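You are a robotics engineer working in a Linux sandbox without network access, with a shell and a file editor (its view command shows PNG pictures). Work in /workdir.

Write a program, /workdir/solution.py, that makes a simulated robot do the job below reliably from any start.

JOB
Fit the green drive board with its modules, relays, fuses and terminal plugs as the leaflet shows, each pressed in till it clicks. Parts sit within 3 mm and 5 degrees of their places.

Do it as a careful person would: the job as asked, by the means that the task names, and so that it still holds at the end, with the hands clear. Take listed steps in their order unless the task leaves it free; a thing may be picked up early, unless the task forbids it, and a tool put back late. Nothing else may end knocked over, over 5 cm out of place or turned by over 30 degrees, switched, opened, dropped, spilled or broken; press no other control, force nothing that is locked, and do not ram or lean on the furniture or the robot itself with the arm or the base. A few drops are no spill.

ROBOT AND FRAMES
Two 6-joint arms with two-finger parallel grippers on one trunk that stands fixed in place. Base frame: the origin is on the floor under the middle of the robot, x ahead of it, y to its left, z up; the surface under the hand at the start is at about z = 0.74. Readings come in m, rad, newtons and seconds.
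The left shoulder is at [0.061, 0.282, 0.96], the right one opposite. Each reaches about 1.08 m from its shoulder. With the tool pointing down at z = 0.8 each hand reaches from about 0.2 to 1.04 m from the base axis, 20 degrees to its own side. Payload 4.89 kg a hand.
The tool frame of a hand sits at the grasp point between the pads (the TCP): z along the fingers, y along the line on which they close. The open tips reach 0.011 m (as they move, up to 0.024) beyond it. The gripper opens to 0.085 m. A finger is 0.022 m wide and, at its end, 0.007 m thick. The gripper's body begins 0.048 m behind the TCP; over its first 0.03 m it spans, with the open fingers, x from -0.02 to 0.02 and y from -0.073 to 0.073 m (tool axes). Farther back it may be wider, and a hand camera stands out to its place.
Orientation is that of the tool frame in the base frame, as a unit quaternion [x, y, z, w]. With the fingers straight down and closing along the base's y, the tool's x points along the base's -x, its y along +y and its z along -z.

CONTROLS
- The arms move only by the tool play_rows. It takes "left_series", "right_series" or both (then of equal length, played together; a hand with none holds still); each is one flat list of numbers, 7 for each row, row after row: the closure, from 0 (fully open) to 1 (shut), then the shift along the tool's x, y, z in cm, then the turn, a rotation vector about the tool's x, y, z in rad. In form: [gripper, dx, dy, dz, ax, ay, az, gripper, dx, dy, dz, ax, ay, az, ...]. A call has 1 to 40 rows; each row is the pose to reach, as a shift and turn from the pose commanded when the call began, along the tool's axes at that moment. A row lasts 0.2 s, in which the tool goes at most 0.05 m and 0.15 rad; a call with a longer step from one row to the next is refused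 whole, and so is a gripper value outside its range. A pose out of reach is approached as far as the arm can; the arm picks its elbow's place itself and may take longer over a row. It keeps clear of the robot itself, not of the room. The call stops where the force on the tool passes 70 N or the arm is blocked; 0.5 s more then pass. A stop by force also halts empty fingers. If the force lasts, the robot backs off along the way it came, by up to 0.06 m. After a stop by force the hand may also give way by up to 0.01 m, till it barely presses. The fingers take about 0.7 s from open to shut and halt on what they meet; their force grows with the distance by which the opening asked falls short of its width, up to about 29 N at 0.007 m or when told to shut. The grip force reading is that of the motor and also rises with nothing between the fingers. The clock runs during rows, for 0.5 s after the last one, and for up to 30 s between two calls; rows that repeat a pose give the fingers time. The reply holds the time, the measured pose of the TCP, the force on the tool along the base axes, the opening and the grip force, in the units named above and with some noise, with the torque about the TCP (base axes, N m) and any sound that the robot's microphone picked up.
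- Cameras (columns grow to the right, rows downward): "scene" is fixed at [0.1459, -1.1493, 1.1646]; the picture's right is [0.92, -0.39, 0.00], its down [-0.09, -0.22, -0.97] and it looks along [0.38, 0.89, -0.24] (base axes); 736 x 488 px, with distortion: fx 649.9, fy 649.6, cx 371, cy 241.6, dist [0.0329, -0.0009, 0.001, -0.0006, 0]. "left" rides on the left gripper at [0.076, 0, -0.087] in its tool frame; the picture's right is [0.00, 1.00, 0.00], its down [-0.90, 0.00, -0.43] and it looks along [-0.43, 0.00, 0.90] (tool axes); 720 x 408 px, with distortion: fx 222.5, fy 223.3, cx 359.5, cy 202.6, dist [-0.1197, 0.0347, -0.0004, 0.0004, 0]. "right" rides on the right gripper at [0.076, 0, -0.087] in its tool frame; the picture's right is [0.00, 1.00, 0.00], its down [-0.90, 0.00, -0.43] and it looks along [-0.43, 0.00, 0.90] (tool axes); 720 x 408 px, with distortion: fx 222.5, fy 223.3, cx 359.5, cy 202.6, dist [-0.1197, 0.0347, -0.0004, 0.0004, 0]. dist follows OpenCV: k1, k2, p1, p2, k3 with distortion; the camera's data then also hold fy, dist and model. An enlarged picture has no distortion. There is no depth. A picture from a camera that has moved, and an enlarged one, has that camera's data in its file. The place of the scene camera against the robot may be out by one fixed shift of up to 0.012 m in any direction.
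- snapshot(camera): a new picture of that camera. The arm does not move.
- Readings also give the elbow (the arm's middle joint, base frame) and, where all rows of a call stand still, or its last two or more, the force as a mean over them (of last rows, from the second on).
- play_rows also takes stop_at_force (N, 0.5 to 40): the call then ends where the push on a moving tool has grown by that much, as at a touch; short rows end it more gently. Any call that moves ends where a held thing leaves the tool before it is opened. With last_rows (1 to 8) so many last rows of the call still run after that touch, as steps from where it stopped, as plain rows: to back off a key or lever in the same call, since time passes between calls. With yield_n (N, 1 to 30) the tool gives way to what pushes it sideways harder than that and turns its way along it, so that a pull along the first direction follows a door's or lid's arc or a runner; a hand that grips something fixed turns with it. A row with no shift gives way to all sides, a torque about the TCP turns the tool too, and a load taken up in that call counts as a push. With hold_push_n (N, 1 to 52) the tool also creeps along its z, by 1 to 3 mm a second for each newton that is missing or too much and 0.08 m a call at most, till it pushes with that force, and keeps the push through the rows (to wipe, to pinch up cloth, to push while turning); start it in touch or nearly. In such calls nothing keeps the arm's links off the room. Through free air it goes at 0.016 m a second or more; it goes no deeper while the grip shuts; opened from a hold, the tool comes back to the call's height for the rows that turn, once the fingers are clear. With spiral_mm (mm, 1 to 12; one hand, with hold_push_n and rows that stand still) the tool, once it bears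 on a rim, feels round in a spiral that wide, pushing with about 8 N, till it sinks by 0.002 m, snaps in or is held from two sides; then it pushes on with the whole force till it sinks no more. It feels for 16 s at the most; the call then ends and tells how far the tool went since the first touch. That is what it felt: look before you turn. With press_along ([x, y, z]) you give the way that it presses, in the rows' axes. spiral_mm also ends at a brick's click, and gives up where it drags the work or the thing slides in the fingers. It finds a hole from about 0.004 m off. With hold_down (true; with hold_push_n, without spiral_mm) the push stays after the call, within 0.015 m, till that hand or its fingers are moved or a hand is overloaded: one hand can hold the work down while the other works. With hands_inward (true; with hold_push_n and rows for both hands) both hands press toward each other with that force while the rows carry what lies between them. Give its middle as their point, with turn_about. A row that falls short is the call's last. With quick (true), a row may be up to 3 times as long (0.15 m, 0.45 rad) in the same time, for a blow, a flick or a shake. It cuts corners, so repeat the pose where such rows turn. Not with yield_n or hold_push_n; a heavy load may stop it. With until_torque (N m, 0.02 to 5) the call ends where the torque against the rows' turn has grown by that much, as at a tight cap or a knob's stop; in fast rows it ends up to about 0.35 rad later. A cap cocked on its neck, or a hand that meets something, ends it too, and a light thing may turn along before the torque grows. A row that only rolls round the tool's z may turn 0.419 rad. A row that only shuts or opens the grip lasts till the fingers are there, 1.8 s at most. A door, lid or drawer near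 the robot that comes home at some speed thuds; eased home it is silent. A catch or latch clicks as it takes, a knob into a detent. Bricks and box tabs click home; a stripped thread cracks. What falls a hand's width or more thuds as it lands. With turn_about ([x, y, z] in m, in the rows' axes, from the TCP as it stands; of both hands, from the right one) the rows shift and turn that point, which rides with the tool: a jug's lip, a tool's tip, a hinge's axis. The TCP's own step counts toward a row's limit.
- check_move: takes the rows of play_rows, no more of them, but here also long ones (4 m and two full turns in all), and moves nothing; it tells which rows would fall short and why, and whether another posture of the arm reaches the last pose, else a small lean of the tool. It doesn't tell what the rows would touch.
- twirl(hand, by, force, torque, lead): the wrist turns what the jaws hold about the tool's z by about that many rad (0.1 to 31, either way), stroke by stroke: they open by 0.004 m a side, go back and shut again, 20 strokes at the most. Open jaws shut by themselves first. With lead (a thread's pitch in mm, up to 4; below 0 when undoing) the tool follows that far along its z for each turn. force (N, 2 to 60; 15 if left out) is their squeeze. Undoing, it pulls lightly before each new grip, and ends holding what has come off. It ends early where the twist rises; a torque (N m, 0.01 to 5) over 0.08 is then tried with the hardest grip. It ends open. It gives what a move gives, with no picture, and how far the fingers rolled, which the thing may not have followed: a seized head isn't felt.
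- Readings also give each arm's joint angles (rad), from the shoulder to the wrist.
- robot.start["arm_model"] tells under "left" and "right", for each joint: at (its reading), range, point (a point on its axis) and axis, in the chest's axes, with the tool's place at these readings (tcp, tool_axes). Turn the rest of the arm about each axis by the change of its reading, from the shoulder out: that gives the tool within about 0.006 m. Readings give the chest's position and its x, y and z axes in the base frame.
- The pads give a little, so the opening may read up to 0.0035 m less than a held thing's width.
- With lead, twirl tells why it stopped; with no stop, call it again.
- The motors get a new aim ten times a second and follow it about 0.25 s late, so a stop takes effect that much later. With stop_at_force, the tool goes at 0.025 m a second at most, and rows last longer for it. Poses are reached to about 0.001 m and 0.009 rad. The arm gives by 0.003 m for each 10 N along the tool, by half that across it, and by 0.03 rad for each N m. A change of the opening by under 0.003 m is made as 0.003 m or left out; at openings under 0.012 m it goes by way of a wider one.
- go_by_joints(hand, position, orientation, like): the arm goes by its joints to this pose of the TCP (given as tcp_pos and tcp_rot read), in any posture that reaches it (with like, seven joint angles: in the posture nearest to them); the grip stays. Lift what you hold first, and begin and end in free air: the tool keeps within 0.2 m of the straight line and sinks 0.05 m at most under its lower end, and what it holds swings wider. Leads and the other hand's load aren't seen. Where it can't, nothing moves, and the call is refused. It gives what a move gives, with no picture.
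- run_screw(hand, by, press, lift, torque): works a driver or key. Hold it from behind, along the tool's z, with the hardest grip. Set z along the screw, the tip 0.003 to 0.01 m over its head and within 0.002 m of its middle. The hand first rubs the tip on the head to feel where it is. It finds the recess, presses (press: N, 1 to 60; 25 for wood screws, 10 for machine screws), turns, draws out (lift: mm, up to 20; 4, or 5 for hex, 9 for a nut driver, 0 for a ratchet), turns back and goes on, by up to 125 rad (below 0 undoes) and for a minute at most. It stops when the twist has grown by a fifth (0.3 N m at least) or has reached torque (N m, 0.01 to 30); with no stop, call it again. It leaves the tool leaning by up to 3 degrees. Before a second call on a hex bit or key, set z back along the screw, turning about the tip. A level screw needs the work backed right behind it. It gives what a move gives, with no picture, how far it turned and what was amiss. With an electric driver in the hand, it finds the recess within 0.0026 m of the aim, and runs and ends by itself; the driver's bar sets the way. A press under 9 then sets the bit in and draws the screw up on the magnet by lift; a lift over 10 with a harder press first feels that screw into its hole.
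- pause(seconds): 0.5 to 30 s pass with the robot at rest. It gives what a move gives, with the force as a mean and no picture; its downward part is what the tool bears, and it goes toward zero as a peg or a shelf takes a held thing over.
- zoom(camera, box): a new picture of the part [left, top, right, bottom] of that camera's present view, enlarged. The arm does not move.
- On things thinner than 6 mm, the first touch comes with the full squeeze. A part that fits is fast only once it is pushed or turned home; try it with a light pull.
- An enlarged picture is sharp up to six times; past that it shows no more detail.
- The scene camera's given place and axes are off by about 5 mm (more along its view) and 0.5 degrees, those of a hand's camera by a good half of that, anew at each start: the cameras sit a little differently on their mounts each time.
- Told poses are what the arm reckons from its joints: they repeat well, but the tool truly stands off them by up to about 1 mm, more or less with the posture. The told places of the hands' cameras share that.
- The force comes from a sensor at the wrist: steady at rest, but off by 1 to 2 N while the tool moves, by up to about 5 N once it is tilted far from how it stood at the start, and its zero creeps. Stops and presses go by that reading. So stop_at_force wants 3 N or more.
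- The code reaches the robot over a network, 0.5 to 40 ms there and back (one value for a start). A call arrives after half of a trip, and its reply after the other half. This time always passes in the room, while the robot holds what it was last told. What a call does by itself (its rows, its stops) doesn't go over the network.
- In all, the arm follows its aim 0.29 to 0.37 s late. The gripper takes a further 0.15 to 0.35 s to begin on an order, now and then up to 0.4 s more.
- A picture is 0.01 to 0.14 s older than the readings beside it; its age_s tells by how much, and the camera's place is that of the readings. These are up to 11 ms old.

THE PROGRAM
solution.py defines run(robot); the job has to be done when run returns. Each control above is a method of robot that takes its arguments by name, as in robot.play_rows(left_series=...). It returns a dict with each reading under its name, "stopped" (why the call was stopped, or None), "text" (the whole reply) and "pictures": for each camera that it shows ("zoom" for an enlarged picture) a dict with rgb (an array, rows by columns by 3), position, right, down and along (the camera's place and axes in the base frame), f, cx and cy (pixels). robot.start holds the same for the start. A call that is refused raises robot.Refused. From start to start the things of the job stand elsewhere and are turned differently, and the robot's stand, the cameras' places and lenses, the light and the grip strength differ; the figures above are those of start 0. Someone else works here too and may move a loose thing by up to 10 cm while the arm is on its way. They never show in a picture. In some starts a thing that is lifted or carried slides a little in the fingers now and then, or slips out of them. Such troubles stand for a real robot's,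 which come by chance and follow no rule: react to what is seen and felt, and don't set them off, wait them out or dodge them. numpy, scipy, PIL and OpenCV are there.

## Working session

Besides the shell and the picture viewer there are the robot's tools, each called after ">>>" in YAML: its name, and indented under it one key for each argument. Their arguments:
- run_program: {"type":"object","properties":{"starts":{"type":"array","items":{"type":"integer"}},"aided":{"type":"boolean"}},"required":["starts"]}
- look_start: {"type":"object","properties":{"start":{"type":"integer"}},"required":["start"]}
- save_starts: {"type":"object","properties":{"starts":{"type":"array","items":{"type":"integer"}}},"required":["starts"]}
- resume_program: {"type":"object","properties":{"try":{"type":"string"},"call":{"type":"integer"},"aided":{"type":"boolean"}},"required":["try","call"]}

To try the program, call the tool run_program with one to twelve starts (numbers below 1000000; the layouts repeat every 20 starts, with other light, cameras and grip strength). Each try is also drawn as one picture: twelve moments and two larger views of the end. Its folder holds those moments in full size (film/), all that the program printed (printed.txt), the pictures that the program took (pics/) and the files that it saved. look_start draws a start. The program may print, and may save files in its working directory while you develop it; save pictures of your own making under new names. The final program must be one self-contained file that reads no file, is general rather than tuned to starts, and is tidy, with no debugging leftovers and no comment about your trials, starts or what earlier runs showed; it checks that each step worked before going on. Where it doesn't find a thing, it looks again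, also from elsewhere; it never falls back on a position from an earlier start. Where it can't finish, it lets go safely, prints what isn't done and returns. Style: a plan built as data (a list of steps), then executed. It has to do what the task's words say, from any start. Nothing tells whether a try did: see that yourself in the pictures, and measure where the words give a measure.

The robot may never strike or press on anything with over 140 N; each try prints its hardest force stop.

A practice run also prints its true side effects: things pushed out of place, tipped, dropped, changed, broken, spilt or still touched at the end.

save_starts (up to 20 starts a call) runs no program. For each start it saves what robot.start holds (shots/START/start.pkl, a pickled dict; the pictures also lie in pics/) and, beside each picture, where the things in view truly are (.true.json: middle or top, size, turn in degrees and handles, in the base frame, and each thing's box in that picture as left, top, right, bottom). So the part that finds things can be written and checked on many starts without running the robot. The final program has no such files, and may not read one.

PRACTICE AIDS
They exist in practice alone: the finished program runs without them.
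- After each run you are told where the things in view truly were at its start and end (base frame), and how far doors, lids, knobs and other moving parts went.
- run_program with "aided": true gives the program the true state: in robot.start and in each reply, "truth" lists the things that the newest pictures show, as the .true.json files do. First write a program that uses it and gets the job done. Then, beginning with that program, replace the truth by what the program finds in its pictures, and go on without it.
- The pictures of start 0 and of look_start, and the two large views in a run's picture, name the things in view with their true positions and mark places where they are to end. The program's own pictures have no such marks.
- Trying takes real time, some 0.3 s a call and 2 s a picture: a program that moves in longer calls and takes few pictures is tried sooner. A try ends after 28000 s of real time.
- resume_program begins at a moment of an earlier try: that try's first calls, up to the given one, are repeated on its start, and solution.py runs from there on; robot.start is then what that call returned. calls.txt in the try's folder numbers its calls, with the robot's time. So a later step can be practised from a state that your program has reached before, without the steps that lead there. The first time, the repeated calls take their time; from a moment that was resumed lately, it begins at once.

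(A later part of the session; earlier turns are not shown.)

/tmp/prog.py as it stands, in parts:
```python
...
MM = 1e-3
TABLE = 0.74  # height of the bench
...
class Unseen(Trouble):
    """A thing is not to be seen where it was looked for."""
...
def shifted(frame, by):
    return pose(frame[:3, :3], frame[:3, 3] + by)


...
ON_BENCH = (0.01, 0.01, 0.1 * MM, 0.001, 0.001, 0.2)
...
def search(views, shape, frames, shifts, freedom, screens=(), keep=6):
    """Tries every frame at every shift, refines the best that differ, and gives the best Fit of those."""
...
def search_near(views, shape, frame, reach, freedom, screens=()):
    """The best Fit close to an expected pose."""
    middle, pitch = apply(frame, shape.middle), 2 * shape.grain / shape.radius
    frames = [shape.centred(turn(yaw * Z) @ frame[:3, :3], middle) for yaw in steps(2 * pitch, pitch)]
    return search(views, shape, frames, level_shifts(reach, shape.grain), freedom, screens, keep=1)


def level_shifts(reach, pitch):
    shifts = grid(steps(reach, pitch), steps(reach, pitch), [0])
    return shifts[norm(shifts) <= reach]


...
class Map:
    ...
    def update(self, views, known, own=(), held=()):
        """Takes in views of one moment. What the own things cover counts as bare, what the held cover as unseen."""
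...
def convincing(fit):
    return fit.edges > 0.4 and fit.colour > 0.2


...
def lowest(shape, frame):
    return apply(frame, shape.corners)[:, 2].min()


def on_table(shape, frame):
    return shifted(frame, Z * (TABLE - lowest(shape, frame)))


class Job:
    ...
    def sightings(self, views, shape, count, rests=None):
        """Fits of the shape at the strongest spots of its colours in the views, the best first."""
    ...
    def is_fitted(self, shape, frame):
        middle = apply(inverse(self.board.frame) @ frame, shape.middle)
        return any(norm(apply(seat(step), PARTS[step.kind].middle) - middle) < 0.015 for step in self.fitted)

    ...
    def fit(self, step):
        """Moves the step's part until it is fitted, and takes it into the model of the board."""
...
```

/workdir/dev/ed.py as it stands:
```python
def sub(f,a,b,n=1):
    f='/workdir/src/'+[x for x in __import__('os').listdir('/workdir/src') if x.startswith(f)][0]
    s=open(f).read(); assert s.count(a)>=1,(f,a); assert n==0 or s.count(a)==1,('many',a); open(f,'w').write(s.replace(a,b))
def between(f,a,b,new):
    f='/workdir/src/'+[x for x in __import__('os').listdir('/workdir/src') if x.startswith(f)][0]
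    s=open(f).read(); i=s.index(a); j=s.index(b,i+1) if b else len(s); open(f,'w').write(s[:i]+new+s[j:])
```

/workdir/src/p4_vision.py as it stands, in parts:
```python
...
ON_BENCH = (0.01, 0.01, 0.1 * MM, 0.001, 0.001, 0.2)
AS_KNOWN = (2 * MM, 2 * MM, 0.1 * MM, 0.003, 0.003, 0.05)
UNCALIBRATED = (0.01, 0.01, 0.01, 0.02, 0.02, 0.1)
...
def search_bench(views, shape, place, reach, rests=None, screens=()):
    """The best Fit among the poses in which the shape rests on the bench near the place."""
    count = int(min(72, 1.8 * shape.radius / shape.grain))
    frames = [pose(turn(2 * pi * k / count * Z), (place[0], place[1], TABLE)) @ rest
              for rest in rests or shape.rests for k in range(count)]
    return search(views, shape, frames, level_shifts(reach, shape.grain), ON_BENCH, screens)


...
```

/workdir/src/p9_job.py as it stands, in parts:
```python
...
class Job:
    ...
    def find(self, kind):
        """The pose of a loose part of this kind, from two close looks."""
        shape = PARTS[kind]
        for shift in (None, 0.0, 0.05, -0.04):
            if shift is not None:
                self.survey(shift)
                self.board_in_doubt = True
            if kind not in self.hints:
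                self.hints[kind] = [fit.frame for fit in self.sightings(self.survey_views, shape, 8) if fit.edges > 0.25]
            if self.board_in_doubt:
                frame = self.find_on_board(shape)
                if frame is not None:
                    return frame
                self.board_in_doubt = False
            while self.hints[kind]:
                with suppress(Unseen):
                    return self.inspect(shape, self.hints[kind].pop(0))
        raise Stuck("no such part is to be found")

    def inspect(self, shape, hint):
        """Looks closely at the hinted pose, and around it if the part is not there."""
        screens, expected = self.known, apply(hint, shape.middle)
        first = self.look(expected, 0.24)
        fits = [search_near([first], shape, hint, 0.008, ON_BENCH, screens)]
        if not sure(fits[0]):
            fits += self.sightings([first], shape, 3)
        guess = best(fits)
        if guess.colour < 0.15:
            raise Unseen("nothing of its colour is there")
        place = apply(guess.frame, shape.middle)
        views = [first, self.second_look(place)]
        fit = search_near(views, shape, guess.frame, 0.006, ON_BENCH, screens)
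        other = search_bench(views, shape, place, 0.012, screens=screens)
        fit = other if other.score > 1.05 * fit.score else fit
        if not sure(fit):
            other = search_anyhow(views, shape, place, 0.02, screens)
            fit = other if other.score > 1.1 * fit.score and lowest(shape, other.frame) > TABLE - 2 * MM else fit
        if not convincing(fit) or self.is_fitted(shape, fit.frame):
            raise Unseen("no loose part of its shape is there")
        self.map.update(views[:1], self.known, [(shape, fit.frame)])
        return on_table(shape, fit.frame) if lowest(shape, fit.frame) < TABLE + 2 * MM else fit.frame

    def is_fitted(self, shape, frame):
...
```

```bash
cd /workdir/dev; python3 - <<'EOF'
from ed import *
sub('p4','''AS_KNOWN = (''','''NEAR_BENCH = (0.01, 0.01, 2 * MM, 0.001, 0.001, 0.2)  # for two views, which tell the height and differ on it
AS_KNOWN = (''')
sub('p4','''    return search(views, shape, frames, level_shifts(reach, shape.grain), ON_BENCH, screens)''','''    return search(views, shape, frames, level_shifts(reach, shape.grain), NEAR_BENCH if views[1:] else ON_BENCH, screens)''')
sub('p9','''        fit = search_near(views, shape, guess.frame, 0.006, ON_BENCH, screens)
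        other''','''        fit = search_near(views, shape, guess.frame, 0.006, NEAR_BENCH, screens)
        other''')
sub('p9','''        if not convincing(fit) or self.is_fitted(shape, fit.frame):
            raise Unseen("no loose part of its shape is there")
        self.map.update(views[:1], self.known, [(shape, fit.frame)])
        return on_table(shape, fit.frame) if lowest(shape, fit.frame) < TABLE + 2 * MM else fit.frame
''','''        if fit.edges < 0.35 or fit.colour < 0.2 or self.is_fitted(shape, fit.frame):
            raise Unseen("no loose part of its shape is there")
        self.map.update(views[:1], self.known, [(shape, fit.frame)])
        to_rest = min((level - lowest(shape, fit.frame) for level in (TABLE, lowest(shape, hint))), key=abs)
        return shifted(fit.frame, Z * to_rest) if abs(to_rest) < 3 * MM else fit.frame
''')
sub('p9','''                self.hints[kind] = [fit.frame for fit in self.sightings(self.survey_views, shape, 8) if fit.edges > 0.25]''','''                fits = self.sightings(self.survey_views, shape, 8)
                self.hints[kind] = [fit.frame for fit in fits if fit.edges > 0.25 and fit.colour > 0.1]''')
EOF
cd ..; cat src/p8_planning.py src/p6_grasps.py; python3 dev/build.py debug
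```

```text
# ---------------------------------------------------------------- choosing the next move of a part

class Fixture:
    """Something in which parts are set, and where it was last seen."""

    def __init__(self, name, shape, frame=None):
        self.name, self.shape, self.frame = name, shape, frame

    @property
    def thing(self):
        return self.shape, self.frame


Goal = namedtuple("Goal", "fixture places")  # places: poses of the part in the fixture's frame, all tilted alike
BARE_BENCH = Fixture("bench", None, np.eye(4))
MOST_LEAN, MOST_LEAN_PRESSING = radians(61), radians(21)


class Move(namedtuple("Move", "arm grasp gap fixture place")):
    """To take a part with this grasp, the fingers open by gap more, and to bring it to a place of a fixture."""

    @property
    def tool(self):
        return self.fixture.frame @ self.place @ self.grasp.tool


def load_of(shape, grasp):
    """Points of a held part in the tool's frame."""
    return apply(inverse(grasp.tool), shape.corners[::7])


def half_turns(shape):
    """The turns that leave the shape as it is."""
    return [pose(turn(yaw * Z)) for yaw in ((0, pi) if shape.symmetric else (0,))]


class Planner:
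    """Finds a grasp and a place that bring a part nearer to its socket: into the socket if it can be done,
    else upright (a fuse into its stand), else as upright as can be, else just to where there is more room."""

    def __init__(self, step, arms, board, stand, heights):
        self.step, self.shape, self.arms = step, PARTS[step.kind], arms
        self.board, self.stand, self.heights = board, stand, heights

    def goals(self, near, up, progress_only=False):
        """The goals for a part near this point, the best first. up: the vertical in the part's frame."""
        turns = half_turns(self.shape)
        yield Goal(self.board, [seat(self.step) @ half for half in turns])
        if "fuse" in self.step.kind and self.stand.frame is not None and up[2] < 0.95:
            yield Goal(self.stand, [slot @ half for slot in STAND_SLOTS for half in turns])
        spots = self.free_spots(near)
        for rest in sorted(self.shape.rests, key=lambda rest: (-round(rest[2, 2], 1), -rest[2, :3] @ up)):
            if not progress_only or rest[2, 2] > up[2] + 0.2:
                for spot in spots:
                    yield Goal(BARE_BENCH, [pose(turn(yaw * Z), spot) @ rest for yaw in steps(pi, pi / 9)[1:]])

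    @cached_property
    def room(self):
        return distance_from(self.heights > 0)

    def free_spots(self, near):
        """A few roomy places on the bench, on the way from near to the board."""
        points = grid(np.arange(0.38, 0.86, 0.015), np.arange(-0.5, 0.45, 0.015), [TABLE])
        room = self.room[cells(points)]
        cost = norm(points - near) + 0.6 * norm(points - self.board.frame[:3, 3]) + 6 * np.maximum(0.075 - room, 0)
        cost[room < 0.04] = np.inf
        spots = []
        while len(spots) < 3 and np.isfinite(cost.min()):
            spots.append(points[cost.argmin()])
            cost[norm(points - spots[-1]) < 0.1] = np.inf
        return spots

    def gap(self, arm, tool, width, heights):
        """The widest of the gaps with which the open hand fits there, or 0."""
        if not (arm.fits(tool, width + GAPS[-1], heights) and arm.fits(tool, width, self.heights)):
            return 0
        return next(gap for gap in GAPS if arm.fits(tool, width + gap, heights))

    def gap_at(self, move):
        """The gap with which the hand can let go at the end of the move, or 0."""
        spread = apply(move.fixture.frame @ move.place, self.shape.corners)
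        taken = move.fixture is BARE_BENCH and self.heights[cells(spread)].max() > 0
        return 0 if taken else self.gap(move.arm, shifted(move.tool, 2 * MM * Z), move.grasp.width, self.heights)

    def place_for(self, arm, grasp, goal, start, accept):
        """The place of the goal, free and acceptable, to which the arm has the least way from start."""
        here, load, ways = joints(arm.sign, start), load_of(self.shape, grasp), []
        for place in goal.places:
            tool = goal.fixture.frame @ place @ grasp.tool
            there = joints(arm.sign, tool)
            if there is not None and joints(arm.sign, arm.aloft(tool, grasp.width, load)) is not None:
                ways.append((0 if here is None else norm(there - here), place, tool))
        return next((place for _, place, tool in sorted(ways, key=lambda way: way[0])
                     if self.gap(arm, tool, grasp.width, self.heights) and accept(goal, place)), None)

    def ease_at(self, goal, tools, widths):
        lean = MOST_LEAN_PRESSING if goal.fixture is self.board else MOST_LEAN
        return ease(self.shape, goal.fixture.frame @ goal.places[0], tools, widths, lean)

    def first_move(self, frame, progress_only=False, failed=()):
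        """The best Move for a part that rests in this pose, or None. Grasps like the failed ones come last."""
        tools, widths, firmness = grasps(self.shape)
        merit = firmness + ease(self.shape, frame, tools, widths, MOST_LEAN)
        for grasp in failed:
            merit -= 4 * np.maximum(1 - norm((tools - grasp.tool).reshape(-1, 16)) / 0.5, 0)
        usable = np.isfinite(merit)
        tools, widths, merit = tools[usable], widths[usable], merit[usable]
        around = self.heights.copy()
        stamp(around, self.shape, frame, MM)
        known = {}

        @lru_cache(maxsize=None)
        def gap(arm, i):
            tool = frame @ tools[i]
            return joints(arm.sign, arm.aloft(tool, widths[i])) is not None and self.gap(arm, tool, widths[i], around)

        def leads_on(goal, place):
            if progress_only or goal.fixture is not BARE_BENCH:
                return True
            if place.tobytes() not in known:
                known[place.tobytes()] = self.first_move(place, progress_only=True) is not None
            return known[place.tobytes()]

        for goal in self.goals(frame[:3, 3], frame[2, :3], progress_only):
            total = merit + self.ease_at(goal, tools, widths)
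            picks = ((arm, i) for i in np.argsort(-total)[:np.isfinite(total).sum()] for arm in self.arms if gap(arm, i))
            for arm, i in islice(picks, 40 if goal.fixture is BARE_BENCH else None):
                grasp = Grasp(tools[i], widths[i])
                place = self.place_for(arm, grasp, goal, frame @ grasp.tool, leads_on)
                if place is not None:
                    return Move(arm, grasp, gap(arm, i), goal.fixture, place)
        return None

    def move_from_hand(self, arm, grasp):
        """The best Move for a part that is already held, or None."""
        for goal in self.goals(arm.tool[:3, 3], np.zeros(3)):
            if np.isfinite(self.ease_at(goal, grasp.tool[None], np.array([grasp.width]))[0]):
                place = self.place_for(arm, grasp, goal, arm.tool, lambda *_: True)
                if place is not None:
                    return Move(arm, grasp, 0, goal.fixture, place)
        return None


# ---------------------------------------------------------------- grasps

Grasp = namedtuple("Grasp", "tool width")  # tool: the tool's pose in the part's frame
PAD_HALF_WIDTH, PIN_LENGTH = 11 * MM, 7 * MM


def grip_faces(shape, closing):
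    """The part as the pads see it: points across it, its two surfaces there, and where both are flat."""
    flat = grid(steps(shape.radius, MM), steps(shape.radius, MM))
    points = shape.middle + flat @ np.array([np.cross(closing, Z), Z])
    is_round = np.array([len(solid.lower) > 4 for solid in shape.solids])
    surfaces, good = [], points[:, 2] > PIN_LENGTH
    for side in (10.0, -10.0):
        eye = shape.middle + side * closing
        hits = shape.cast(eye, points - eye)
        surfaces.append(eye @ closing - side * hits.min(1))
        good &= ~is_round[hits.argmin(1)]
    met = np.isfinite(surfaces).all(0)
    return points[met], surfaces[0][met], surfaces[1][met], good[met]


@lru_cache(maxsize=2)
def grasps(shape):
    """All pinches across the part's x or y: arrays of tool poses, widths, and how firm they are (in mm)."""
    found, centre = [], shape.centre_of_mass
    asides, depths = grid(steps(10.5 * MM, 1.5 * MM), np.arange(-7, 17, 1.25) * MM).T
    for closing in (X, Y):
        points, high, low, good = grip_faces(shape, closing)
        for angle in np.arange(72) * pi / 36:
            z = turn(angle * closing) @ -Z
            x = np.cross(closing, z)
            plane = (points - centre) @ np.c_[x, z]
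            inside = np.minimum(PAD_HALF_WIDTH - abs(plane[:, 0] - asides[:, None]), depths[:, None] - plane[:, 1])
            top, bottom = np.where(inside > -MM, high, -1).max(1), np.where(inside > -MM, low, 1).min(1)
            touch = (inside > 0) & good & (high > top[:, None] - 0.3 * MM) & (low < bottom[:, None] + 0.3 * MM)
            share = touch / np.maximum(touch.sum(1, keepdims=True), 1)
            spread = np.sqrt(np.maximum(share @ np.sum(plane ** 2, 1) - np.sum((share @ plane) ** 2, 1), 0))
            overlap, between = (inside * touch).max(1), (top + bottom) / 2
            contact = share @ points + np.outer(between - shape.middle @ closing, closing)
            swallowed = ((depths[:, None] - plane[:, 1]) * touch).max(1)
            firmness = (np.minimum(overlap, 9 * MM) + 0.5 * np.minimum(spread, 7 * MM) + 0.2 * np.minimum(swallowed, 18 * MM)
                        - 0.25 * norm(contact[:, :2]) - 0.1 * abs(contact[:, 2] - centre[2]) - 0.05 * (abs(asides) + depths)) / MM
            holds = (overlap > 2.5 * MM) & (spread > 2.5 * MM)
            widths = (top - bottom)[holds]
            for flip in (1, -1):
                tools = np.tile(pose(np.c_[flip * x, flip * closing, z]), (len(widths), 1, 1))
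                tools[:, :3, 3] = centre + np.c_[asides[holds], between[holds] - centre @ closing,
                                                 depths[holds] - tip_length(widths)] @ np.array([x, closing, z])
                found.append((tools, widths, firmness[holds]))
    return [np.concatenate(column) for column in zip(*found)]


def ease(shape, frame, tools, widths, most_lean):
    """How handy each grasp is with the part in this pose: upright and well above the bench. -inf if useless."""
    up = np.einsum("j,njk->nk", frame[2, :3], tools[:, :3, :3])
    tcp = apply(frame, tools[:, :3, 3])[:, 2]
    pads = tcp + up[:, 2] * tip_length(widths) - abs(up[:, 0]) * PAD_HALF_WIDTH - abs(up[:, 1]) * (widths / 2 + 10 * MM)
    lowest = np.minimum(pads, tcp + (up.astype("f4") @ HAND_CORNERS.T.astype("f4")).min(1))
    lean = np.arccos(np.clip(-up[:, 2], -1, 1))
    room = np.minimum(lowest - apply(frame, shape.corners)[:, 2].min(), 2.2 * MM)
    merit = 1.5 * room / MM - 4 * lean * (1 + lean) - 12 * abs(up[:, 1])
    return np.where((lowest - TABLE > CLEARANCE) & (lean < most_lean) & (abs(up[:, 1]) < 0.75), merit, -np.inf)


1890 lines
```

>>> run_program:
  starts: [4,5,6,7,8,9,10,11]
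  aided: true

```text
start 4: the program ran to its end; ended at 1687 s after 776 calls; force stops 0; side effects: none; picture: runs/017_start4/film.png
truly, at the start (base frame, m): drive board middle [0.62, -0.139, 0.754], turned -87.0 degrees; bridge module middle [0.476, 0.053, 0.753], turned -99.0 degrees; bridge module middle [0.615, -0.526, 0.753], turned 38.0 degrees; controller module middle [0.807, 0.142, 0.749], turned 20.0 degrees; converter module middle [0.535, -0.47, 0.75], turned -57.0 degrees; radio module middle [0.393, -0.001, 0.749], turned 86.0 degrees; grey relay middle [0.704, 0.068, 0.753], turned 63.0 degrees; grey relay middle [0.63, -0.433, 0.753], turned -129.0 degrees; yellow fuse middle [0.621, -0.335, 0.744], turned 127.0 degrees; pink fuse middle [0.361, -0.15, 0.744], turned 50.0 degrees; green terminal plug middle [0.742, -0.269, 0.747], turned 73.0 degrees; green terminal plug middle [0.768, -0.342, 0.747], turned 87.0 degrees; orange terminal plug middle [0.636, 0.098, 0.747], turned 25.0 degrees; black post sleeve middle [0.69, 0.275, 0.759], turned -90.0 degrees; brass thumb nut middle [0.62, 0.275, 0.747], turned -90.0 degrees; gearbox frame middle [0.655, 0.445, 0.796], turned -90.0 degrees
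truly, at the end (base frame, m): drive board middle [0.62, -0.139, 0.754], turned -87.0 degrees; bridge module middle [0.621, -0.122, 0.773], turned -87.0 degrees; bridge module middle [0.618, -0.064, 0.773], turned -86.0 degrees; controller module middle [0.57, -0.072, 0.769], turned -87.0 degrees; converter module middle [0.574, -0.137, 0.769], turned -86.0 degrees; radio module middle [0.577, -0.186, 0.778], turned -87.0 degrees; grey relay middle [0.627, -0.222, 0.776], turned -87.0 degrees; grey relay middle [0.625, -0.176, 0.776], turned -87.0 degrees; yellow fuse middle [0.672, -0.17, 0.774], turned 93.0 degrees; pink fuse middle [0.579, -0.226, 0.774], turned 93.0 degrees; green terminal plug middle [0.669, -0.119, 0.771], turned 94.0 degrees; green terminal plug middle [0.666, -0.061, 0.771], turned 94.0 degrees; orange terminal plug middle [0.675, -0.219, 0.771], turned -87.0 degrees; blue bearing bridge middle [0.545, 0.445, 0.755], turned -90.0 degrees; black banana plug middle [0.578, -0.715, 0.747], turned -90.0 degrees; bridge rest middle [0.545, 0.445, 0.746], turned -90.0 degrees
controller module: the fingers did not close on the part as expected
fitted: controller module
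converter module: the part slipped out of the fingers
fitted: converter module
radio module: there is no room to set the part down as it is held
fitted: radio module
bridge module L: the part slipped out of the fingers
fitted: bridge module L
fitted: bridge module R
fitted: relay K1
relay K2: the part slipped out of the fingers
fitted: relay K2
pink fuse (4 A): the part slipped out of the fingers
fitted: pink fuse (4 A)
fitted: yellow fuse (20 A)
fitted: orange plug (12 V IN)
fitted: green plug (MOTOR L)
fitted: green plug (MOTOR R)
calls 776 views 206 sim 1687 cpu 218

start 5: the program crashed; ended at 385 s after 169 calls; force stops 0; side effects: none; picture: runs/017_start5/film.png
truly, at the start (base frame, m): drive board middle [0.539, 0.048, 0.754], turned -118.0 degrees; bridge module middle [0.728, 0.346, 0.753], turned 22.0 degrees; bridge module middle [0.598, -0.218, 0.753], turned 37.0 degrees; controller module middle [0.605, 0.324, 0.749], turned 146.0 degrees; converter module middle [0.772, -0.144, 0.75], turned -145.0 degrees; radio module middle [0.74, 0.142, 0.749], turned -116.0 degrees; grey relay middle [0.761, -0.059, 0.753], turned -104.0 degrees; grey relay middle [0.733, -0.271, 0.753], turned 133.0 degrees; yellow fuse middle [0.549, -0.138, 0.744], turned -111.0 degrees; pink fuse middle [0.524, -0.268, 0.744], turned -179.0 degrees; green terminal plug middle [0.398, 0.281, 0.747], turned 38.0 degrees; green terminal plug middle [0.652, -0.124, 0.747], turned 164.0 degrees; orange terminal plug middle [0.687, 0.245, 0.747], turned -137.0 degrees; black post sleeve middle [0.7, 0.415, 0.759], turned -90.0 degrees; brass thumb nut middle [0.615, 0.41, 0.747], turned -90.0 degrees; black post sleeve middle [0.69, 0.475, 0.759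], turned -90.0 degrees
truly, at the end (base frame, m): drive board middle [0.539, 0.048, 0.754], turned -118.0 degrees; bridge module middle [0.576, 0.114, 0.773], turned -117.0 degrees; bridge module middle [0.598, -0.218, 0.753], turned 37.0 degrees; controller module middle [0.531, 0.132, 0.768], turned -118.0 degrees; converter module middle [0.501, 0.074, 0.769], turned -117.0 degrees; radio module middle [0.478, 0.031, 0.777], turned -117.0 degrees; grey relay middle [0.761, -0.059, 0.753], turned -104.0 degrees; grey relay middle [0.733, -0.271, 0.753], turned 133.0 degrees; yellow fuse middle [0.549, -0.138, 0.744], turned -111.0 degrees; pink fuse middle [0.524, -0.268, 0.744], turned -179.0 degrees; green terminal plug middle [0.398, 0.281, 0.747], turned 38.0 degrees; green terminal plug middle [0.652, -0.124, 0.747], turned 164.0 degrees; orange terminal plug middle [0.687, 0.245, 0.747], turned -137.0 degrees; brass thumb nut middle [0.615, 0.41, 0.747], turned -90.0 degrees; fuse stand middle [0.71, -0.165, 0.747], turned -90.0 degrees; green axle collar middle [0.545, 0.43, 0.749], turned -90.0 degrees
fitted: controller module
fitted: converter module
fitted: radio module
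fitted: bridge module L
bridge module R: the left arm has no way there
bridge module R: the left arm has no way there
calls 169 views 47 sim 385 cpu 54
Traceback (most recent call last):
  File "solution.py", line 1887, in run
    try: _run(_Robot(robot))
         ~~~~^^^^^^^^^^^^^^^
  File "solution.py", line 1797, in run
    job.fit(step)
    ~~~~~~~^^^^^^
  File "solution.py", line 1772, in fit
    if self.advance(step):
       ~~~~~~~~~~~~^^^^^^
  File "solution.py", line 1705, in advance
    frame = self.find(step.kind)
  File "solution.py", line 1864, in g
    try: r = f(self, *a, **k)
             ~^^^^^^^^^^^^^^^
  File "solution.py", line 1504, in find
    self.survey(shift)
    ~~~~~~~~~~~^^^^^^^
  File "solution.py", line 1392, in survey
    arm.follow(path(arm.sign, arm.tool, tool))
    ~~~~~~~~~~^^^^^^^^^^^^^^^^^^^^^^^^^^^^^^^^
  File "solution.py", line 1071, in follow
    for k in range(0, len(poses), 22):
                      ~~~^^^^^^^
TypeError: object of type 'NoneType' has no len()

start 6: the program ran to its end; ended at 1534 s after 688 calls; force stops 0; side effects: none; picture: runs/017_start6/film.png
truly, at the start (base frame, m): drive board middle [0.571, 0.022, 0.754], turned -87.0 degrees; bridge module middle [0.714, 0.085, 0.753], turned -64.0 degrees; bridge module middle [0.597, -0.289, 0.753], turned -48.0 degrees; controller module middle [0.422, 0.294, 0.749], turned -32.0 degrees; converter module middle [0.382, 0.05, 0.75], turned -110.0 degrees; radio module middle [0.334, 0.114, 0.749], turned -111.0 degrees; grey relay middle [0.508, 0.224, 0.753], turned 42.0 degrees; grey relay middle [0.305, -0.125, 0.753], turned 138.0 degrees; yellow fuse middle [0.744, -0.163, 0.744], turned 6.0 degrees; pink fuse middle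 [0.59, -0.145, 0.744], turned 48.0 degrees; green terminal plug middle [0.651, 0.221, 0.747], turned -132.0 degrees; green terminal plug middle [0.807, -0.188, 0.747], turned -10.0 degrees; orange terminal plug middle [0.602, 0.255, 0.747], turned 69.0 degrees; black post sleeve middle [0.65, 0.415, 0.759], turned -90.0 degrees; brass thumb nut middle [0.565, 0.41, 0.747], turned -90.0 degrees; black post sleeve middle [0.64, 0.475, 0.759], turned -90.0 degrees
truly, at the end (base frame, m): drive board middle [0.569, 0.022, 0.754], turned -87.0 degrees; bridge module middle [0.568, 0.096, 0.773], turned -88.0 degrees; bridge module middle [0.572, 0.039, 0.775], turned -87.0 degrees; controller module middle [0.52, 0.089, 0.769], turned -87.0 degrees; converter module middle [0.523, 0.025, 0.769], turned -87.0 degrees; radio module middle [0.525, -0.025, 0.777], turned -87.0 degrees; grey relay middle [0.575, -0.061, 0.776], turned -87.0 degrees; grey relay middle [0.573, -0.015, 0.776], turned -87.0 degrees; yellow fuse middle [0.621, -0.01, 0.774], turned 93.0 degrees; pink fuse middle [0.527, -0.065, 0.774], turned -87.0 degrees; green terminal plug middle [0.619, 0.041, 0.771], turned 93.0 degrees; green terminal plug middle [0.616, 0.099, 0.771], turned 93.0 degrees; orange terminal plug middle [0.623, -0.059, 0.771], turned -87.0 degrees; blue bearing bridge middle [0.495, 0.645, 0.755], turned -90.0 degrees; bridge rest middle [0.495, 0.645, 0.746], turned -90.0 degrees; black banana plug middle [0.528, -0.516, 0.747], turned -90.0 degrees
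fitted: controller module
fitted: converter module
fitted: radio module
fitted: bridge module L
bridge module R: the part slipped out of the fingers
bridge module R: the part slipped out of the fingers
fitted: bridge module R
fitted: relay K1
fitted: relay K2
fitted: pink fuse (4 A)
yellow fuse (20 A): the part slipped out of the fingers
fitted: yellow fuse (20 A)
fitted: orange plug (12 V IN)
fitted: green plug (MOTOR L)
fitted: green plug (MOTOR R)
calls 688 views 174 sim 1534 cpu 187

start 7: the program ran to its end; ended at 1376 s after 606 calls; force stops 0; side effects: none; picture: runs/017_start7/film.png
truly, at the start (base frame, m): drive board middle [0.611, -0.021, 0.754], turned -91.0 degrees; bridge module middle [0.476, 0.105, 0.753], turned 66.0 degrees; bridge module middle [0.481, -0.07, 0.753], turned -173.0 degrees; controller module middle [0.731, 0.224, 0.749], turned 87.0 degrees; converter module middle [0.439, -0.13, 0.75], turned 81.0 degrees; radio module middle [0.755, 0.295, 0.749], turned 128.0 degrees; grey relay middle [0.63, 0.171, 0.753], turned -17.0 degrees; grey relay middle [0.764, -0.319, 0.753], turned 47.0 degrees; yellow fuse middle [0.762, -0.168, 0.744], turned -32.0 degrees; pink fuse middle [0.566, -0.355, 0.744], turned 25.0 degrees; green terminal plug middle [0.579, 0.135, 0.747], turned 139.0 degrees; green terminal plug middle [0.505, -0.347, 0.747], turned -174.0 degrees; orange terminal plug middle [0.57, 0.201, 0.747], turned 132.0 degrees; brass thumb nut middle [0.615, 0.36, 0.747], turned -90.0 degrees; green axle collar middle [0.545, 0.38, 0.749], turned -90.0 degrees; black post sleeve middle [0.7, 0.365, 0.759], turned -90.0 degrees
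truly, at the end (base frame, m): drive board middle [0.611, -0.021, 0.754], turned -91.0 degrees; bridge module middle [0.614, 0.053, 0.773], turned -91.0 degrees; bridge module middle [0.613, -0.005, 0.773], turned -91.0 degrees; controller module middle [0.566, 0.049, 0.769], turned -91.0 degrees; converter module middle [0.565, -0.016, 0.769], turned -91.0 degrees; radio module middle [0.564, -0.065, 0.777], turned -91.0 degrees; grey relay middle [0.611, -0.104, 0.776], turned -91.0 degrees; grey relay middle [0.612, -0.058, 0.776], turned -91.0 degrees; yellow fuse middle [0.66, -0.056, 0.774], turned 89.0 degrees; pink fuse middle [0.563, -0.105, 0.774], turned 89.0 degrees; green terminal plug middle [0.661, -0.005, 0.771], turned 89.0 degrees; green terminal plug middle [0.662, 0.053, 0.771], turned 89.0 degrees; orange terminal plug middle [0.659, -0.105, 0.771], turned 89.0 degrees; blue bearing bridge middle [0.545, 0.595, 0.755], turned -90.0 degrees; bridge rest middle [0.545, 0.595, 0.746], turned -90.0 degrees; black banana plug middle [0.578, -0.566, 0.747], turned -90.0 degrees
fitted: controller module
fitted: converter module
fitted: radio module
fitted: bridge module L
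fitted: bridge module R
fitted: relay K1
fitted: relay K2
fitted: pink fuse (4 A)
yellow fuse (20 A): the part slipped out of the fingers
fitted: yellow fuse (20 A)
fitted: orange plug (12 V IN)
fitted: green plug (MOTOR L)
fitted: green plug (MOTOR R)
calls 606 views 155 sim 1376 cpu 169

start 8: the program ran to its end; ended at 1430 s after 625 calls; force stops 0; side effects: none; picture: runs/017_start8/film.png
truly, at the start (base frame, m): drive board middle [0.66, -0.005, 0.754], turned -98.0 degrees; bridge module middle [0.424, 0.278, 0.753], turned -54.0 degrees; bridge module middle [0.509, -0.19, 0.753], turned -39.0 degrees; controller module middle [0.617, 0.226, 0.749], turned -90.0 degrees; converter module middle [0.588, -0.292, 0.75], turned -14.0 degrees; radio module middle [0.516, 0.076, 0.749], turned 48.0 degrees; grey relay middle [0.55, 0.164, 0.753], turned -86.0 degrees; grey relay middle [0.418, 0.055, 0.753], turned -78.0 degrees; yellow fuse middle [0.432, -0.035, 0.744], turned 141.0 degrees; pink fuse middle [0.496, -0.054, 0.744], turned -20.0 degrees; green terminal plug middle [0.649, 0.168, 0.747], turned 15.0 degrees; green terminal plug middle [0.443, -0.173, 0.747], turned 70.0 degrees; orange terminal plug middle [0.47, 0.176, 0.747], turned 21.0 degrees; fuse stand middle [0.66, -0.215, 0.747], turned -90.0 degrees; black post sleeve middle [0.65, 0.365, 0.759], turned -90.0 degrees; brass thumb nut middle [0.565, 0.36, 0.747], turned -90.0 degrees
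truly, at the end (base frame, m): drive board middle [0.66, -0.005, 0.754], turned -98.0 degrees; bridge module middle [0.664, 0.011, 0.773], turned -98.0 degrees; bridge module middle [0.673, 0.069, 0.773], turned -98.0 degrees; controller module middle [0.624, 0.071, 0.769], turned -98.0 degrees; converter module middle [0.615, 0.006, 0.769], turned -98.0 degrees; radio module middle [0.608, -0.042, 0.778], turned -98.0 degrees; grey relay middle [0.657, -0.042, 0.776], turned -98.0 degrees; grey relay middle [0.65, -0.088, 0.776], turned -98.0 degrees; yellow fuse middle [0.705, -0.046, 0.774], turned 82.0 degrees; pink fuse middle [0.602, -0.083, 0.774], turned 82.0 degrees; green terminal plug middle [0.712, 0.004, 0.771], turned -98.0 degrees; green terminal plug middle [0.72, 0.062, 0.771], turned 82.0 degrees; orange terminal plug middle [0.698, -0.095, 0.771], turned 82.0 degrees; blue bearing bridge middle [0.495, 0.595, 0.755], turned -90.0 degrees; bridge rest middle [0.495, 0.595, 0.746], turned -90.0 degrees; black banana plug middle [0.528, -0.566, 0.747], turned -90.0 degrees
fitted: controller module
fitted: converter module
fitted: radio module
bridge module L: the part slipped out of the fingers
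fitted: bridge module L
fitted: bridge module R
fitted: relay K1
fitted: relay K2
fitted: pink fuse (4 A)
fitted: yellow fuse (20 A)
fitted: orange plug (12 V IN)
fitted: green plug (MOTOR L)
fitted: green plug (MOTOR R)
calls 625 views 162 sim 1430 cpu 176

start 9: the program ran to its end; ended at 1557 s after 665 calls; force stops 0; side effects: none; picture: runs/017_start9/film.png
truly, at the start (base frame, m): drive board middle [0.614, -0.083, 0.754], turned -90.0 degrees; bridge module middle [0.603, 0.145, 0.753], turned -144.0 degrees; bridge module middle [0.419, -0.141, 0.753], turned -87.0 degrees; controller module middle [0.487, -0.105, 0.749], turned -44.0 degrees; converter module middle [0.758, -0.171, 0.75], turned 55.0 degrees; radio module middle [0.612, 0.082, 0.749], turned 7.0 degrees; grey relay middle [0.688, 0.219, 0.753], turned 2.0 degrees; grey relay middle [0.886, -0.245, 0.753], turned -64.0 degrees; yellow fuse middle [0.706, 0.078, 0.744], turned -67.0 degrees; pink fuse middle [0.554, -0.241, 0.744], turned -160.0 degrees; green terminal plug middle [0.676, 0.17, 0.747], turned 91.0 degrees; green terminal plug middle [0.833, -0.288, 0.747], turned 135.0 degrees; orange terminal plug middle [0.474, 0.251, 0.747], turned -116.0 degrees; brass thumb nut middle [0.615, 0.31, 0.747], turned -90.0 degrees; green axle collar middle [0.545, 0.33, 0.749], turned -90.0 degrees; black post sleeve middle [0.7, 0.315, 0.759], turned -90.0 degrees
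truly, at the end (base frame, m): drive board middle [0.614, -0.083, 0.754], turned -90.0 degrees; bridge module middle [0.616, -0.066, 0.773], turned -90.0 degrees; bridge module middle [0.616, -0.007, 0.773], turned -90.0 degrees; controller module middle [0.568, -0.013, 0.769], turned -90.0 degrees; converter module middle [0.568, -0.078, 0.769], turned -90.0 degrees; radio module middle [0.568, -0.127, 0.777], turned -90.0 degrees; grey relay middle [0.616, -0.166, 0.776], turned -90.0 degrees; grey relay middle [0.616, -0.12, 0.776], turned -89.0 degrees; yellow fuse middle [0.664, -0.117, 0.774], turned 90.0 degrees; pink fuse middle [0.568, -0.167, 0.774], turned -90.0 degrees; green terminal plug middle [0.664, -0.066, 0.771], turned 90.0 degrees; green terminal plug middle [0.664, -0.008, 0.771], turned 90.0 degrees; orange terminal plug middle [0.664, -0.166, 0.771], turned -90.0 degrees; blue bearing bridge middle [0.545, 0.545, 0.755], turned -90.0 degrees; bridge rest middle [0.545, 0.545, 0.746], turned -90.0 degrees; black banana plug middle [0.578, -0.616, 0.747], turned -90.0 degrees
fitted: controller module
fitted: converter module
fitted: radio module
fitted: bridge module L
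fitted: bridge module R
fitted: relay K1
fitted: relay K2
fitted: pink fuse (4 A)
fitted: yellow fuse (20 A)
orange plug (12 V IN): the fingers did not close on the part as expected
fitted: orange plug (12 V IN)
fitted: green plug (MOTOR L)
fitted: green plug (MOTOR R)
calls 665 views 167 sim 1557 cpu 186

start 10: the program ran to its end; ended at 1360 s after 615 calls; force stops 0; side effects: none; picture: runs/017_start10/film.png
truly, at the start (base frame, m): drive board middle [0.57, 0.109, 0.754], turned -77.0 degrees; bridge module middle [0.397, 0.154, 0.753], turned 142.0 degrees; bridge module middle [0.743, -0.188, 0.753], turned -71.0 degrees; controller module middle [0.486, 0.354, 0.749], turned -84.0 degrees; converter module middle [0.433, -0.089, 0.75], turned -107.0 degrees; radio module middle [0.639, 0.306, 0.749], turned -41.0 degrees; grey relay middle [0.626, 0.376, 0.753], turned -100.0 degrees; grey relay middle [0.52, -0.188, 0.753], turned -101.0 degrees; yellow fuse middle [0.334, 0.075, 0.744], turned -127.0 degrees; pink fuse middle [0.402, 0.021, 0.744], turned -158.0 degrees; green terminal plug middle [0.752, -0.085, 0.747], turned -5.0 degrees; green terminal plug middle [0.475, -0.186, 0.747], turned -170.0 degrees; orange terminal plug middle [0.739, 0.124, 0.747], turned 50.0 degrees; black post sleeve middle [0.65, 0.465, 0.759], turned -90.0 degrees; black post sleeve middle [0.64, 0.525, 0.759], turned -90.0 degrees; brass thumb nut middle [0.565, 0.46, 0.747], turned -90.0 degrees
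truly, at the end (base frame, m): drive board middle [0.57, 0.109, 0.754], turned -77.0 degrees; bridge module middle [0.555, 0.182, 0.773], turned -77.0 degrees; bridge module middle [0.568, 0.126, 0.773], turned -77.0 degrees; controller module middle [0.509, 0.167, 0.769], turned -77.0 degrees; converter module middle [0.524, 0.103, 0.769], turned -77.0 degrees; radio module middle [0.535, 0.055, 0.778], turned -77.0 degrees; grey relay middle [0.58, 0.073, 0.776], turned -77.0 degrees; grey relay middle [0.591, 0.028, 0.776], turned -77.0 degrees; yellow fuse middle [0.626, 0.087, 0.774], turned 103.0 degrees; pink fuse middle [0.544, 0.016, 0.774], turned 103.0 degrees; green terminal plug middle [0.615, 0.137, 0.771], turned -77.0 degrees; green terminal plug middle [0.602, 0.193, 0.771], turned -77.0 degrees; orange terminal plug middle [0.637, 0.039, 0.771], turned 103.0 degrees; blue bearing bridge middle [0.495, 0.695, 0.755], turned -90.0 degrees; yellow axle collar middle [0.5, 0.54, 0.744], turned -90.0 degrees; bridge rest middle [0.495, 0.695, 0.746], turned -90.0 degrees
fitted: controller module
fitted: converter module
fitted: radio module
fitted: bridge module L
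bridge module R: the fingers did not close on the part as expected
fitted: bridge module R
fitted: relay K1
fitted: relay K2
fitted: pink fuse (4 A)
fitted: yellow fuse (20 A)
fitted: orange plug (12 V IN)
fitted: green plug (MOTOR L)
fitted: green plug (MOTOR R)
calls 615 views 156 sim 1360 cpu 164

start 11: the program ran to its end; ended at 1504 s after 644 calls; force stops 0; side effects: none; picture: runs/017_start11/film.png
truly, at the start (base frame, m): drive board middle [0.438, 0.097, 0.754], turned -91.0 degrees; bridge module middle [0.55, 0.299, 0.753], turned -49.0 degrees; bridge module middle [0.586, 0.002, 0.753], turned -14.0 degrees; controller module middle [0.644, 0.37, 0.749], turned -156.0 degrees; converter module middle [0.483, -0.183, 0.75], turned 24.0 degrees; radio module middle [0.555, 0.183, 0.749], turned 103.0 degrees; grey relay middle [0.611, 0.1, 0.753], turned -171.0 degrees; grey relay middle [0.357, -0.111, 0.753], turned -46.0 degrees; yellow fuse middle [0.637, 0.163, 0.744], turned 110.0 degrees; pink fuse middle [0.622, -0.231, 0.744], turned 82.0 degrees; green terminal plug middle [0.695, 0.193, 0.747], turned 24.0 degrees; green terminal plug middle [0.556, -0.076, 0.747], turned 31.0 degrees; orange terminal plug middle [0.556, 0.087, 0.747], turned 65.0 degrees; black post sleeve middle [0.65, 0.465, 0.759], turned -90.0 degrees; black post sleeve middle [0.64, 0.525, 0.759], turned -90.0 degrees; brass thumb nut middle [0.565, 0.46, 0.747], turned -90.0 degrees
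truly, at the end (base frame, m): drive board middle [0.438, 0.097, 0.754], turned -91.0 degrees; bridge module middle [0.441, 0.172, 0.773], turned -91.0 degrees; bridge module middle [0.44, 0.114, 0.773], turned -90.0 degrees; controller module middle [0.393, 0.167, 0.769], turned -91.0 degrees; converter module middle [0.392, 0.102, 0.769], turned -90.0 degrees; radio module middle [0.392, 0.053, 0.777], turned -90.0 degrees; grey relay middle [0.44, 0.06, 0.776], turned -91.0 degrees; grey relay middle [0.439, 0.014, 0.776], turned -91.0 degrees; yellow fuse middle [0.488, 0.062, 0.774], turned 89.0 degrees; pink fuse middle [0.391, 0.013, 0.774], turned 89.0 degrees; green terminal plug middle [0.489, 0.171, 0.771], turned 89.0 degrees; green terminal plug middle [0.488, 0.114, 0.771], turned -91.0 degrees; orange terminal plug middle [0.487, 0.013, 0.771], turned 89.0 degrees; blue bearing bridge middle [0.495, 0.695, 0.755], turned -90.0 degrees; yellow axle collar middle [0.5, 0.54, 0.744], turned -90.0 degrees; bridge rest middle [0.495, 0.695, 0.746], turned -90.0 degrees
fitted: controller module
fitted: converter module
fitted: radio module
fitted: bridge module L
fitted: bridge module R
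fitted: relay K1
fitted: relay K2
fitted: pink fuse (4 A)
fitted: yellow fuse (20 A)
fitted: orange plug (12 V IN)
fitted: green plug (MOTOR L)
green plug (MOTOR R): the right arm did not get there (stopped in row 8 (right hand): the force on the tool changed by as much as was asked; the commanded pose now lies on the row's line, as far along as the tool got)
fitted: green plug (MOTOR R)
calls 644 views 168 sim 1504 cpu 200
```

```bash
cd /workdir; tail -42 runs/017_start5/log.txt | head -24 | cut -c1-260; echo; grep -n "bridge module R\|RAISED" runs/017_start6/log.txt | cut -c1-200
```

```text
[c147 v44 t332 cpu52]    inspect search_anyhow [43, 44] bridge s2718 c0.32 e0.47 p=[728.2 343.7 740.4] up=[-0.01 -0.17  0.99] yaw=20
[c147 v44 t332 cpu52] find bridge p=[727.6 346.  740. ] up=[-0. -0.  1.] yaw=22
[c147 v44 t332 cpu52] first_move left -> board p=[-75.    2.   18.5] up=[0. 0. 1.] yaw=0 | w26.0 gap12.0 tip[ 0.   2.4 10.7] z[ 0.  0. -1.]
[c150 v45 t347 cpu52]    glance graded [45] s3034 c0.55 e0.82 p=[727.9 346.  740. ] up=[-0.  0.  1.] yaw=22
[c152 v45 t353 cpu52]    rows left 16 {'stop_at_force': 5} [727.3 348.5 774.6] [-0.4, -0.2, 0.3] 0.0384  
[c157 v46 t366 cpu53]    hold 46 s2162 c0.34 e0.77 p=[576.1 112.9 806.8] up=[-0.01  0.    1.  ] yaw=-117
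[c157 v46 t366 cpu53] measure_hold moved [0.15 0.17 0.12] rot [ 0.1  0.  -0.2]
[c158 v47 t366 cpu53]    track search_near [47] board s21839 c0.75 e0.90 p=[539.6  47.4 740.2] up=[0. 0. 1.] yaw=-117
[c160 v47 t370 cpu53]    rows left 9 {'stop_at_force': 5} [578.3 112.6 806.5] [-0.8, -0.3, -0.1] 0.026  
[c161 v47 t375 cpu53]    rows left 23 {'stop_at_force': 28} [577.9 112.8 793.6] [0.1, -0.4, 0.8] 0.026 STOP heard: snap
[c163 v47 t377 cpu53] press bridge module L True ========= goal [577.743 112.449 793.714]
[c164 v47 t379 cpu53] view_board RAISED Trouble the left arm has no way there
[c165 v47 t380 cpu53] inspect RAISED Trouble the left arm has no way there
[c165 v47 t380 cpu53] find RAISED Trouble the left arm has no way there
[c167 v47 t383 cpu54] inspect RAISED Trouble the left arm has no way there
[c167 v47 t383 cpu54] find RAISED Trouble the left arm has no way there
[c169 v47 t385 cpu54] Traceback (most recent call last):
  File "solution.py", line 1887, in run
    try: _run(_Robot(robot))
         ~~~~^^^^^^^^^^^^^^^
  File "solution.py", line 1797, in run
    job.fit(step)
    ~~~~~~~^^^^^^
  File "solution.py", line 1772, in fit

148:[c199 v57 t427 cpu65] bring RAISED Trouble the part slipped out of the fingers
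157:[c215 v60 t465 cpu69] bring RAISED Trouble the part slipped out of the fingers
174:[c244 v68 t544 cpu89] press bridge module R True ========= goal [579.26   39.84  795.702]
342:[c459 v123 t1012 cpu139] bring RAISED Trouble the part slipped out of the fingers
```

```bash
cd /workdir; cat src/p3_robot_model.py; cat dev/lg.sh dev/lv.sh
```

```text
# ---------------------------------------------------------------- the gripper and the arm

OPENING = 0.0852
DOWN = np.diag([-1.0, 1.0, -1.0])
CAMERA_PLACE = np.array([76.35, 0, -86.7]) * MM  # in the tool's frame
SHOULDER = np.array([0.06, 0.42, 0.96])  # where the first two axes of the left arm meet
UPPER_ARM, FOREARM, SIDE_STEP, WRIST, TOOL = 0.425, 0.392, 0.1335, 0.100, 0.242
JOINT_RANGES = np.array([[-2.9, 2.9], [-1.6, 1.9], [0.25, 2.75], [-1.1, 4.7], [0.2, 2.9], [-2.98, 2.98]])


def tip_length(width):
    """How far the finger tips reach beyond the TCP at this opening."""
    return np.sqrt(0.0575 ** 2 - (width / 2 - 0.00565) ** 2) - 0.033


@lru_cache(maxsize=None)
def fingers(width_mm):
    """The fingers, their links and, last, the palm, in the tool's frame."""
    half, tip = width_mm / 2, tip_length(width_mm * MM) / MM
    return Shape(both(lambda s: box("pad", 0, s * (half + 3.75), 22, 7.5, tip - 37.5, tip)
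                      + box("finger", 0, s * (half + 6.5), 15, 13, tip - 45, tip - 6)
                      + [Solid("links", rectangle(0, s * 42, -90, 40, 72),
                               rectangle(0, s * (half + 18.5), tip - 36, 40, 35), 0.0)])
                 + box("palm", 0, 0, 48, 96, -80, -58), 5 * MM)


def skin(solids, pitch):
    """Points all over the solids' sides and ends."""
    points = []
    for _, lower, upper, _ in solids:
        rings = [(lower, upper)] + [(ring, ring.mean(0) + 0 * ring) for ring in (lower, upper)]
        for a, b in rings:
            for i in range(len(a)):
                across, along = (np.linspace(0, 1, int(norm(v) / pitch) + 2)[:, None]
                                 for v in (a[i] - a[i - 1], b[i] - a[i]))
                near, far = (ring[i - 1] + across[:-1] * (ring[i] - ring[i - 1]) for ring in (a, b))
                points.append((near + along[:, None] * (far - near)).reshape(-1, 3))
    return np.vstack(points)


HAND_POINTS = skin(box("body", 0, 0, 48, 96, -100, -46) + rod("flange", 0, 0, 88, -200, -98)
                   + box("plug", -44, 0, 30, 40, -128, -84) + box("camera", 82, 0, 42, 40, -123, -83), 16 * MM)
HAND_CORNERS = HAND_POINTS[ConvexHull(HAND_POINTS).vertices]


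@lru_cache(maxsize=None)
def gripper_points(width_mm):
    solids = fingers(width_mm).solids[:-1]
    return np.vstack([skin([s], 8 * MM if s.colour == "links" else 3 * MM) for s in solids] + [HAND_POINTS])


def joints(sign, tool):
    """The six joint angles of the left (sign 1) or right (-1) arm for a tool pose; None if out of reach."""
    mirror = np.array([1, sign, 1])
    axes = tool[:3, :3] * mirror * mirror[:, None]
    wrist = tool[:3, 3] * mirror - SHOULDER - TOOL * axes[:, 2]
    if hypot(wrist[0], wrist[1]) <= SIDE_STEP:
        return None
    azimuth = atan2(wrist[1], wrist[0]) + asin(SIDE_STEP / hypot(wrist[0], wrist[1]))
    into_plane = turn(-azimuth * Z)
    wrist, axes = into_plane @ wrist, into_plane @ axes
    pitch, roll = atan2(-axes[0, 2], -axes[2, 2]), asin(np.clip(axes[1, 2], -1, 1))
    out, up = wrist[0] - WRIST * cos(pitch), wrist[2] + WRIST * sin(pitch)
    bend = (out ** 2 + up ** 2 - UPPER_ARM ** 2 - FOREARM ** 2) / (2 * UPPER_ARM * FOREARM)
    if abs(bend) > 1:
        return None
    elbow = acos(bend)
    lift = atan2(out, up) - atan2(FOREARM * sin(elbow), UPPER_ARM + FOREARM * bend)
    spin = (turn(pitch * Y) @ turn(roll * X)).T @ axes @ DOWN
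    angles = np.array([-azimuth, lift, elbow, lift + elbow - pitch, pi / 2 + roll, atan2(spin[1, 0], spin[0, 0])])
    return angles if ((angles > JOINT_RANGES[:, 0]) & (angles < JOINT_RANGES[:, 1])).all() else None


def tool_axes(sign, q):
    mirror = np.array([1, sign, 1])
    axes = turn(-q[0] * Z) @ turn((q[1] + q[2] - q[3]) * Y) @ turn((q[4] - pi / 2) * X) @ turn(q[5] * Z) @ DOWN
    return axes * mirror * mirror[:, None]


def wrist_points(sign, tool, q):
    """Points on the undersides of the three wrist housings."""
    plane, pitch = turn(-q[0] * Z) * np.array([[1], [sign], [1]]), q[1] + q[2] - q[3]
    third = tool[:3, 3] - TOOL * tool[:3, 2]
    second = third - WRIST * plane @ (cos(pitch), 0, -sin(pitch))
    ball = 0.07 * SIGHT_LINES[SIGHT_LINES[:, 2] < 0.3]
    return np.vstack([third + ball, second + ball, second + SIDE_STEP * plane[:, 1] + ball])


def path(sign, start, goal):
    """Tool poses in row-sized steps: the TCP goes straight, the wrist turns within its ranges."""
    a, b = joints(sign, start), joints(sign, goal)
    if a is None or b is None:
        return None
    way = goal[:3, 3] - start[:3, 3]
    axes = [tool_axes(sign, a + (b - a) * k / 8) for k in range(9)]
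    count = int(max(norm(way) / 0.035, 8 * max(map(angle_between, axes, axes[1:])) / 0.12)) + 1
    return [pose(tool_axes(sign, a + (b - a) * k / count), start[:3, 3] + way * k / count) for k in range(1, count + 1)]


#!/bin/bash
# lg.sh run from_call to_call [exclude-regex]
f=$(ls -d /workdir/runs/$1*|head -1)/log.txt
awk -v a=$2 -v b=$3 '{n=substr($1,3)+0; if (n>=a && n<=b) print}' $f | grep -Ev "${4:-^$}" | sed -E 's/ t[0-9]+ cpu[0-9]+\]/]/; s/ +/ /g; s/\[ /[/g; s/ \]/]/g; s/search_//; s/\{.stop_at_force.: ([0-9]+)\}/F\1/; s/-0\. /0 /g; s/([0-9])\.([] ])/\1\2/g' | cut -c1-${W:-210}
#!/bin/bash
# lv.sh RUN vfrom vto include-regex
awk -v a=$2 -v b=$3 '{v=substr($2,2)+0; if(v>=a&&v<=b)print}' /workdir/runs/$1/log.txt | grep -E "${4:-.}" | sed -E 's/ t[0-9]+ cpu[0-9]+//; s/ +/ /g; s/\[ /[/g; s/\. / /g; s/\.\]/]/g; s/ \]/]/g' | cut -c1-${W:-130}
```

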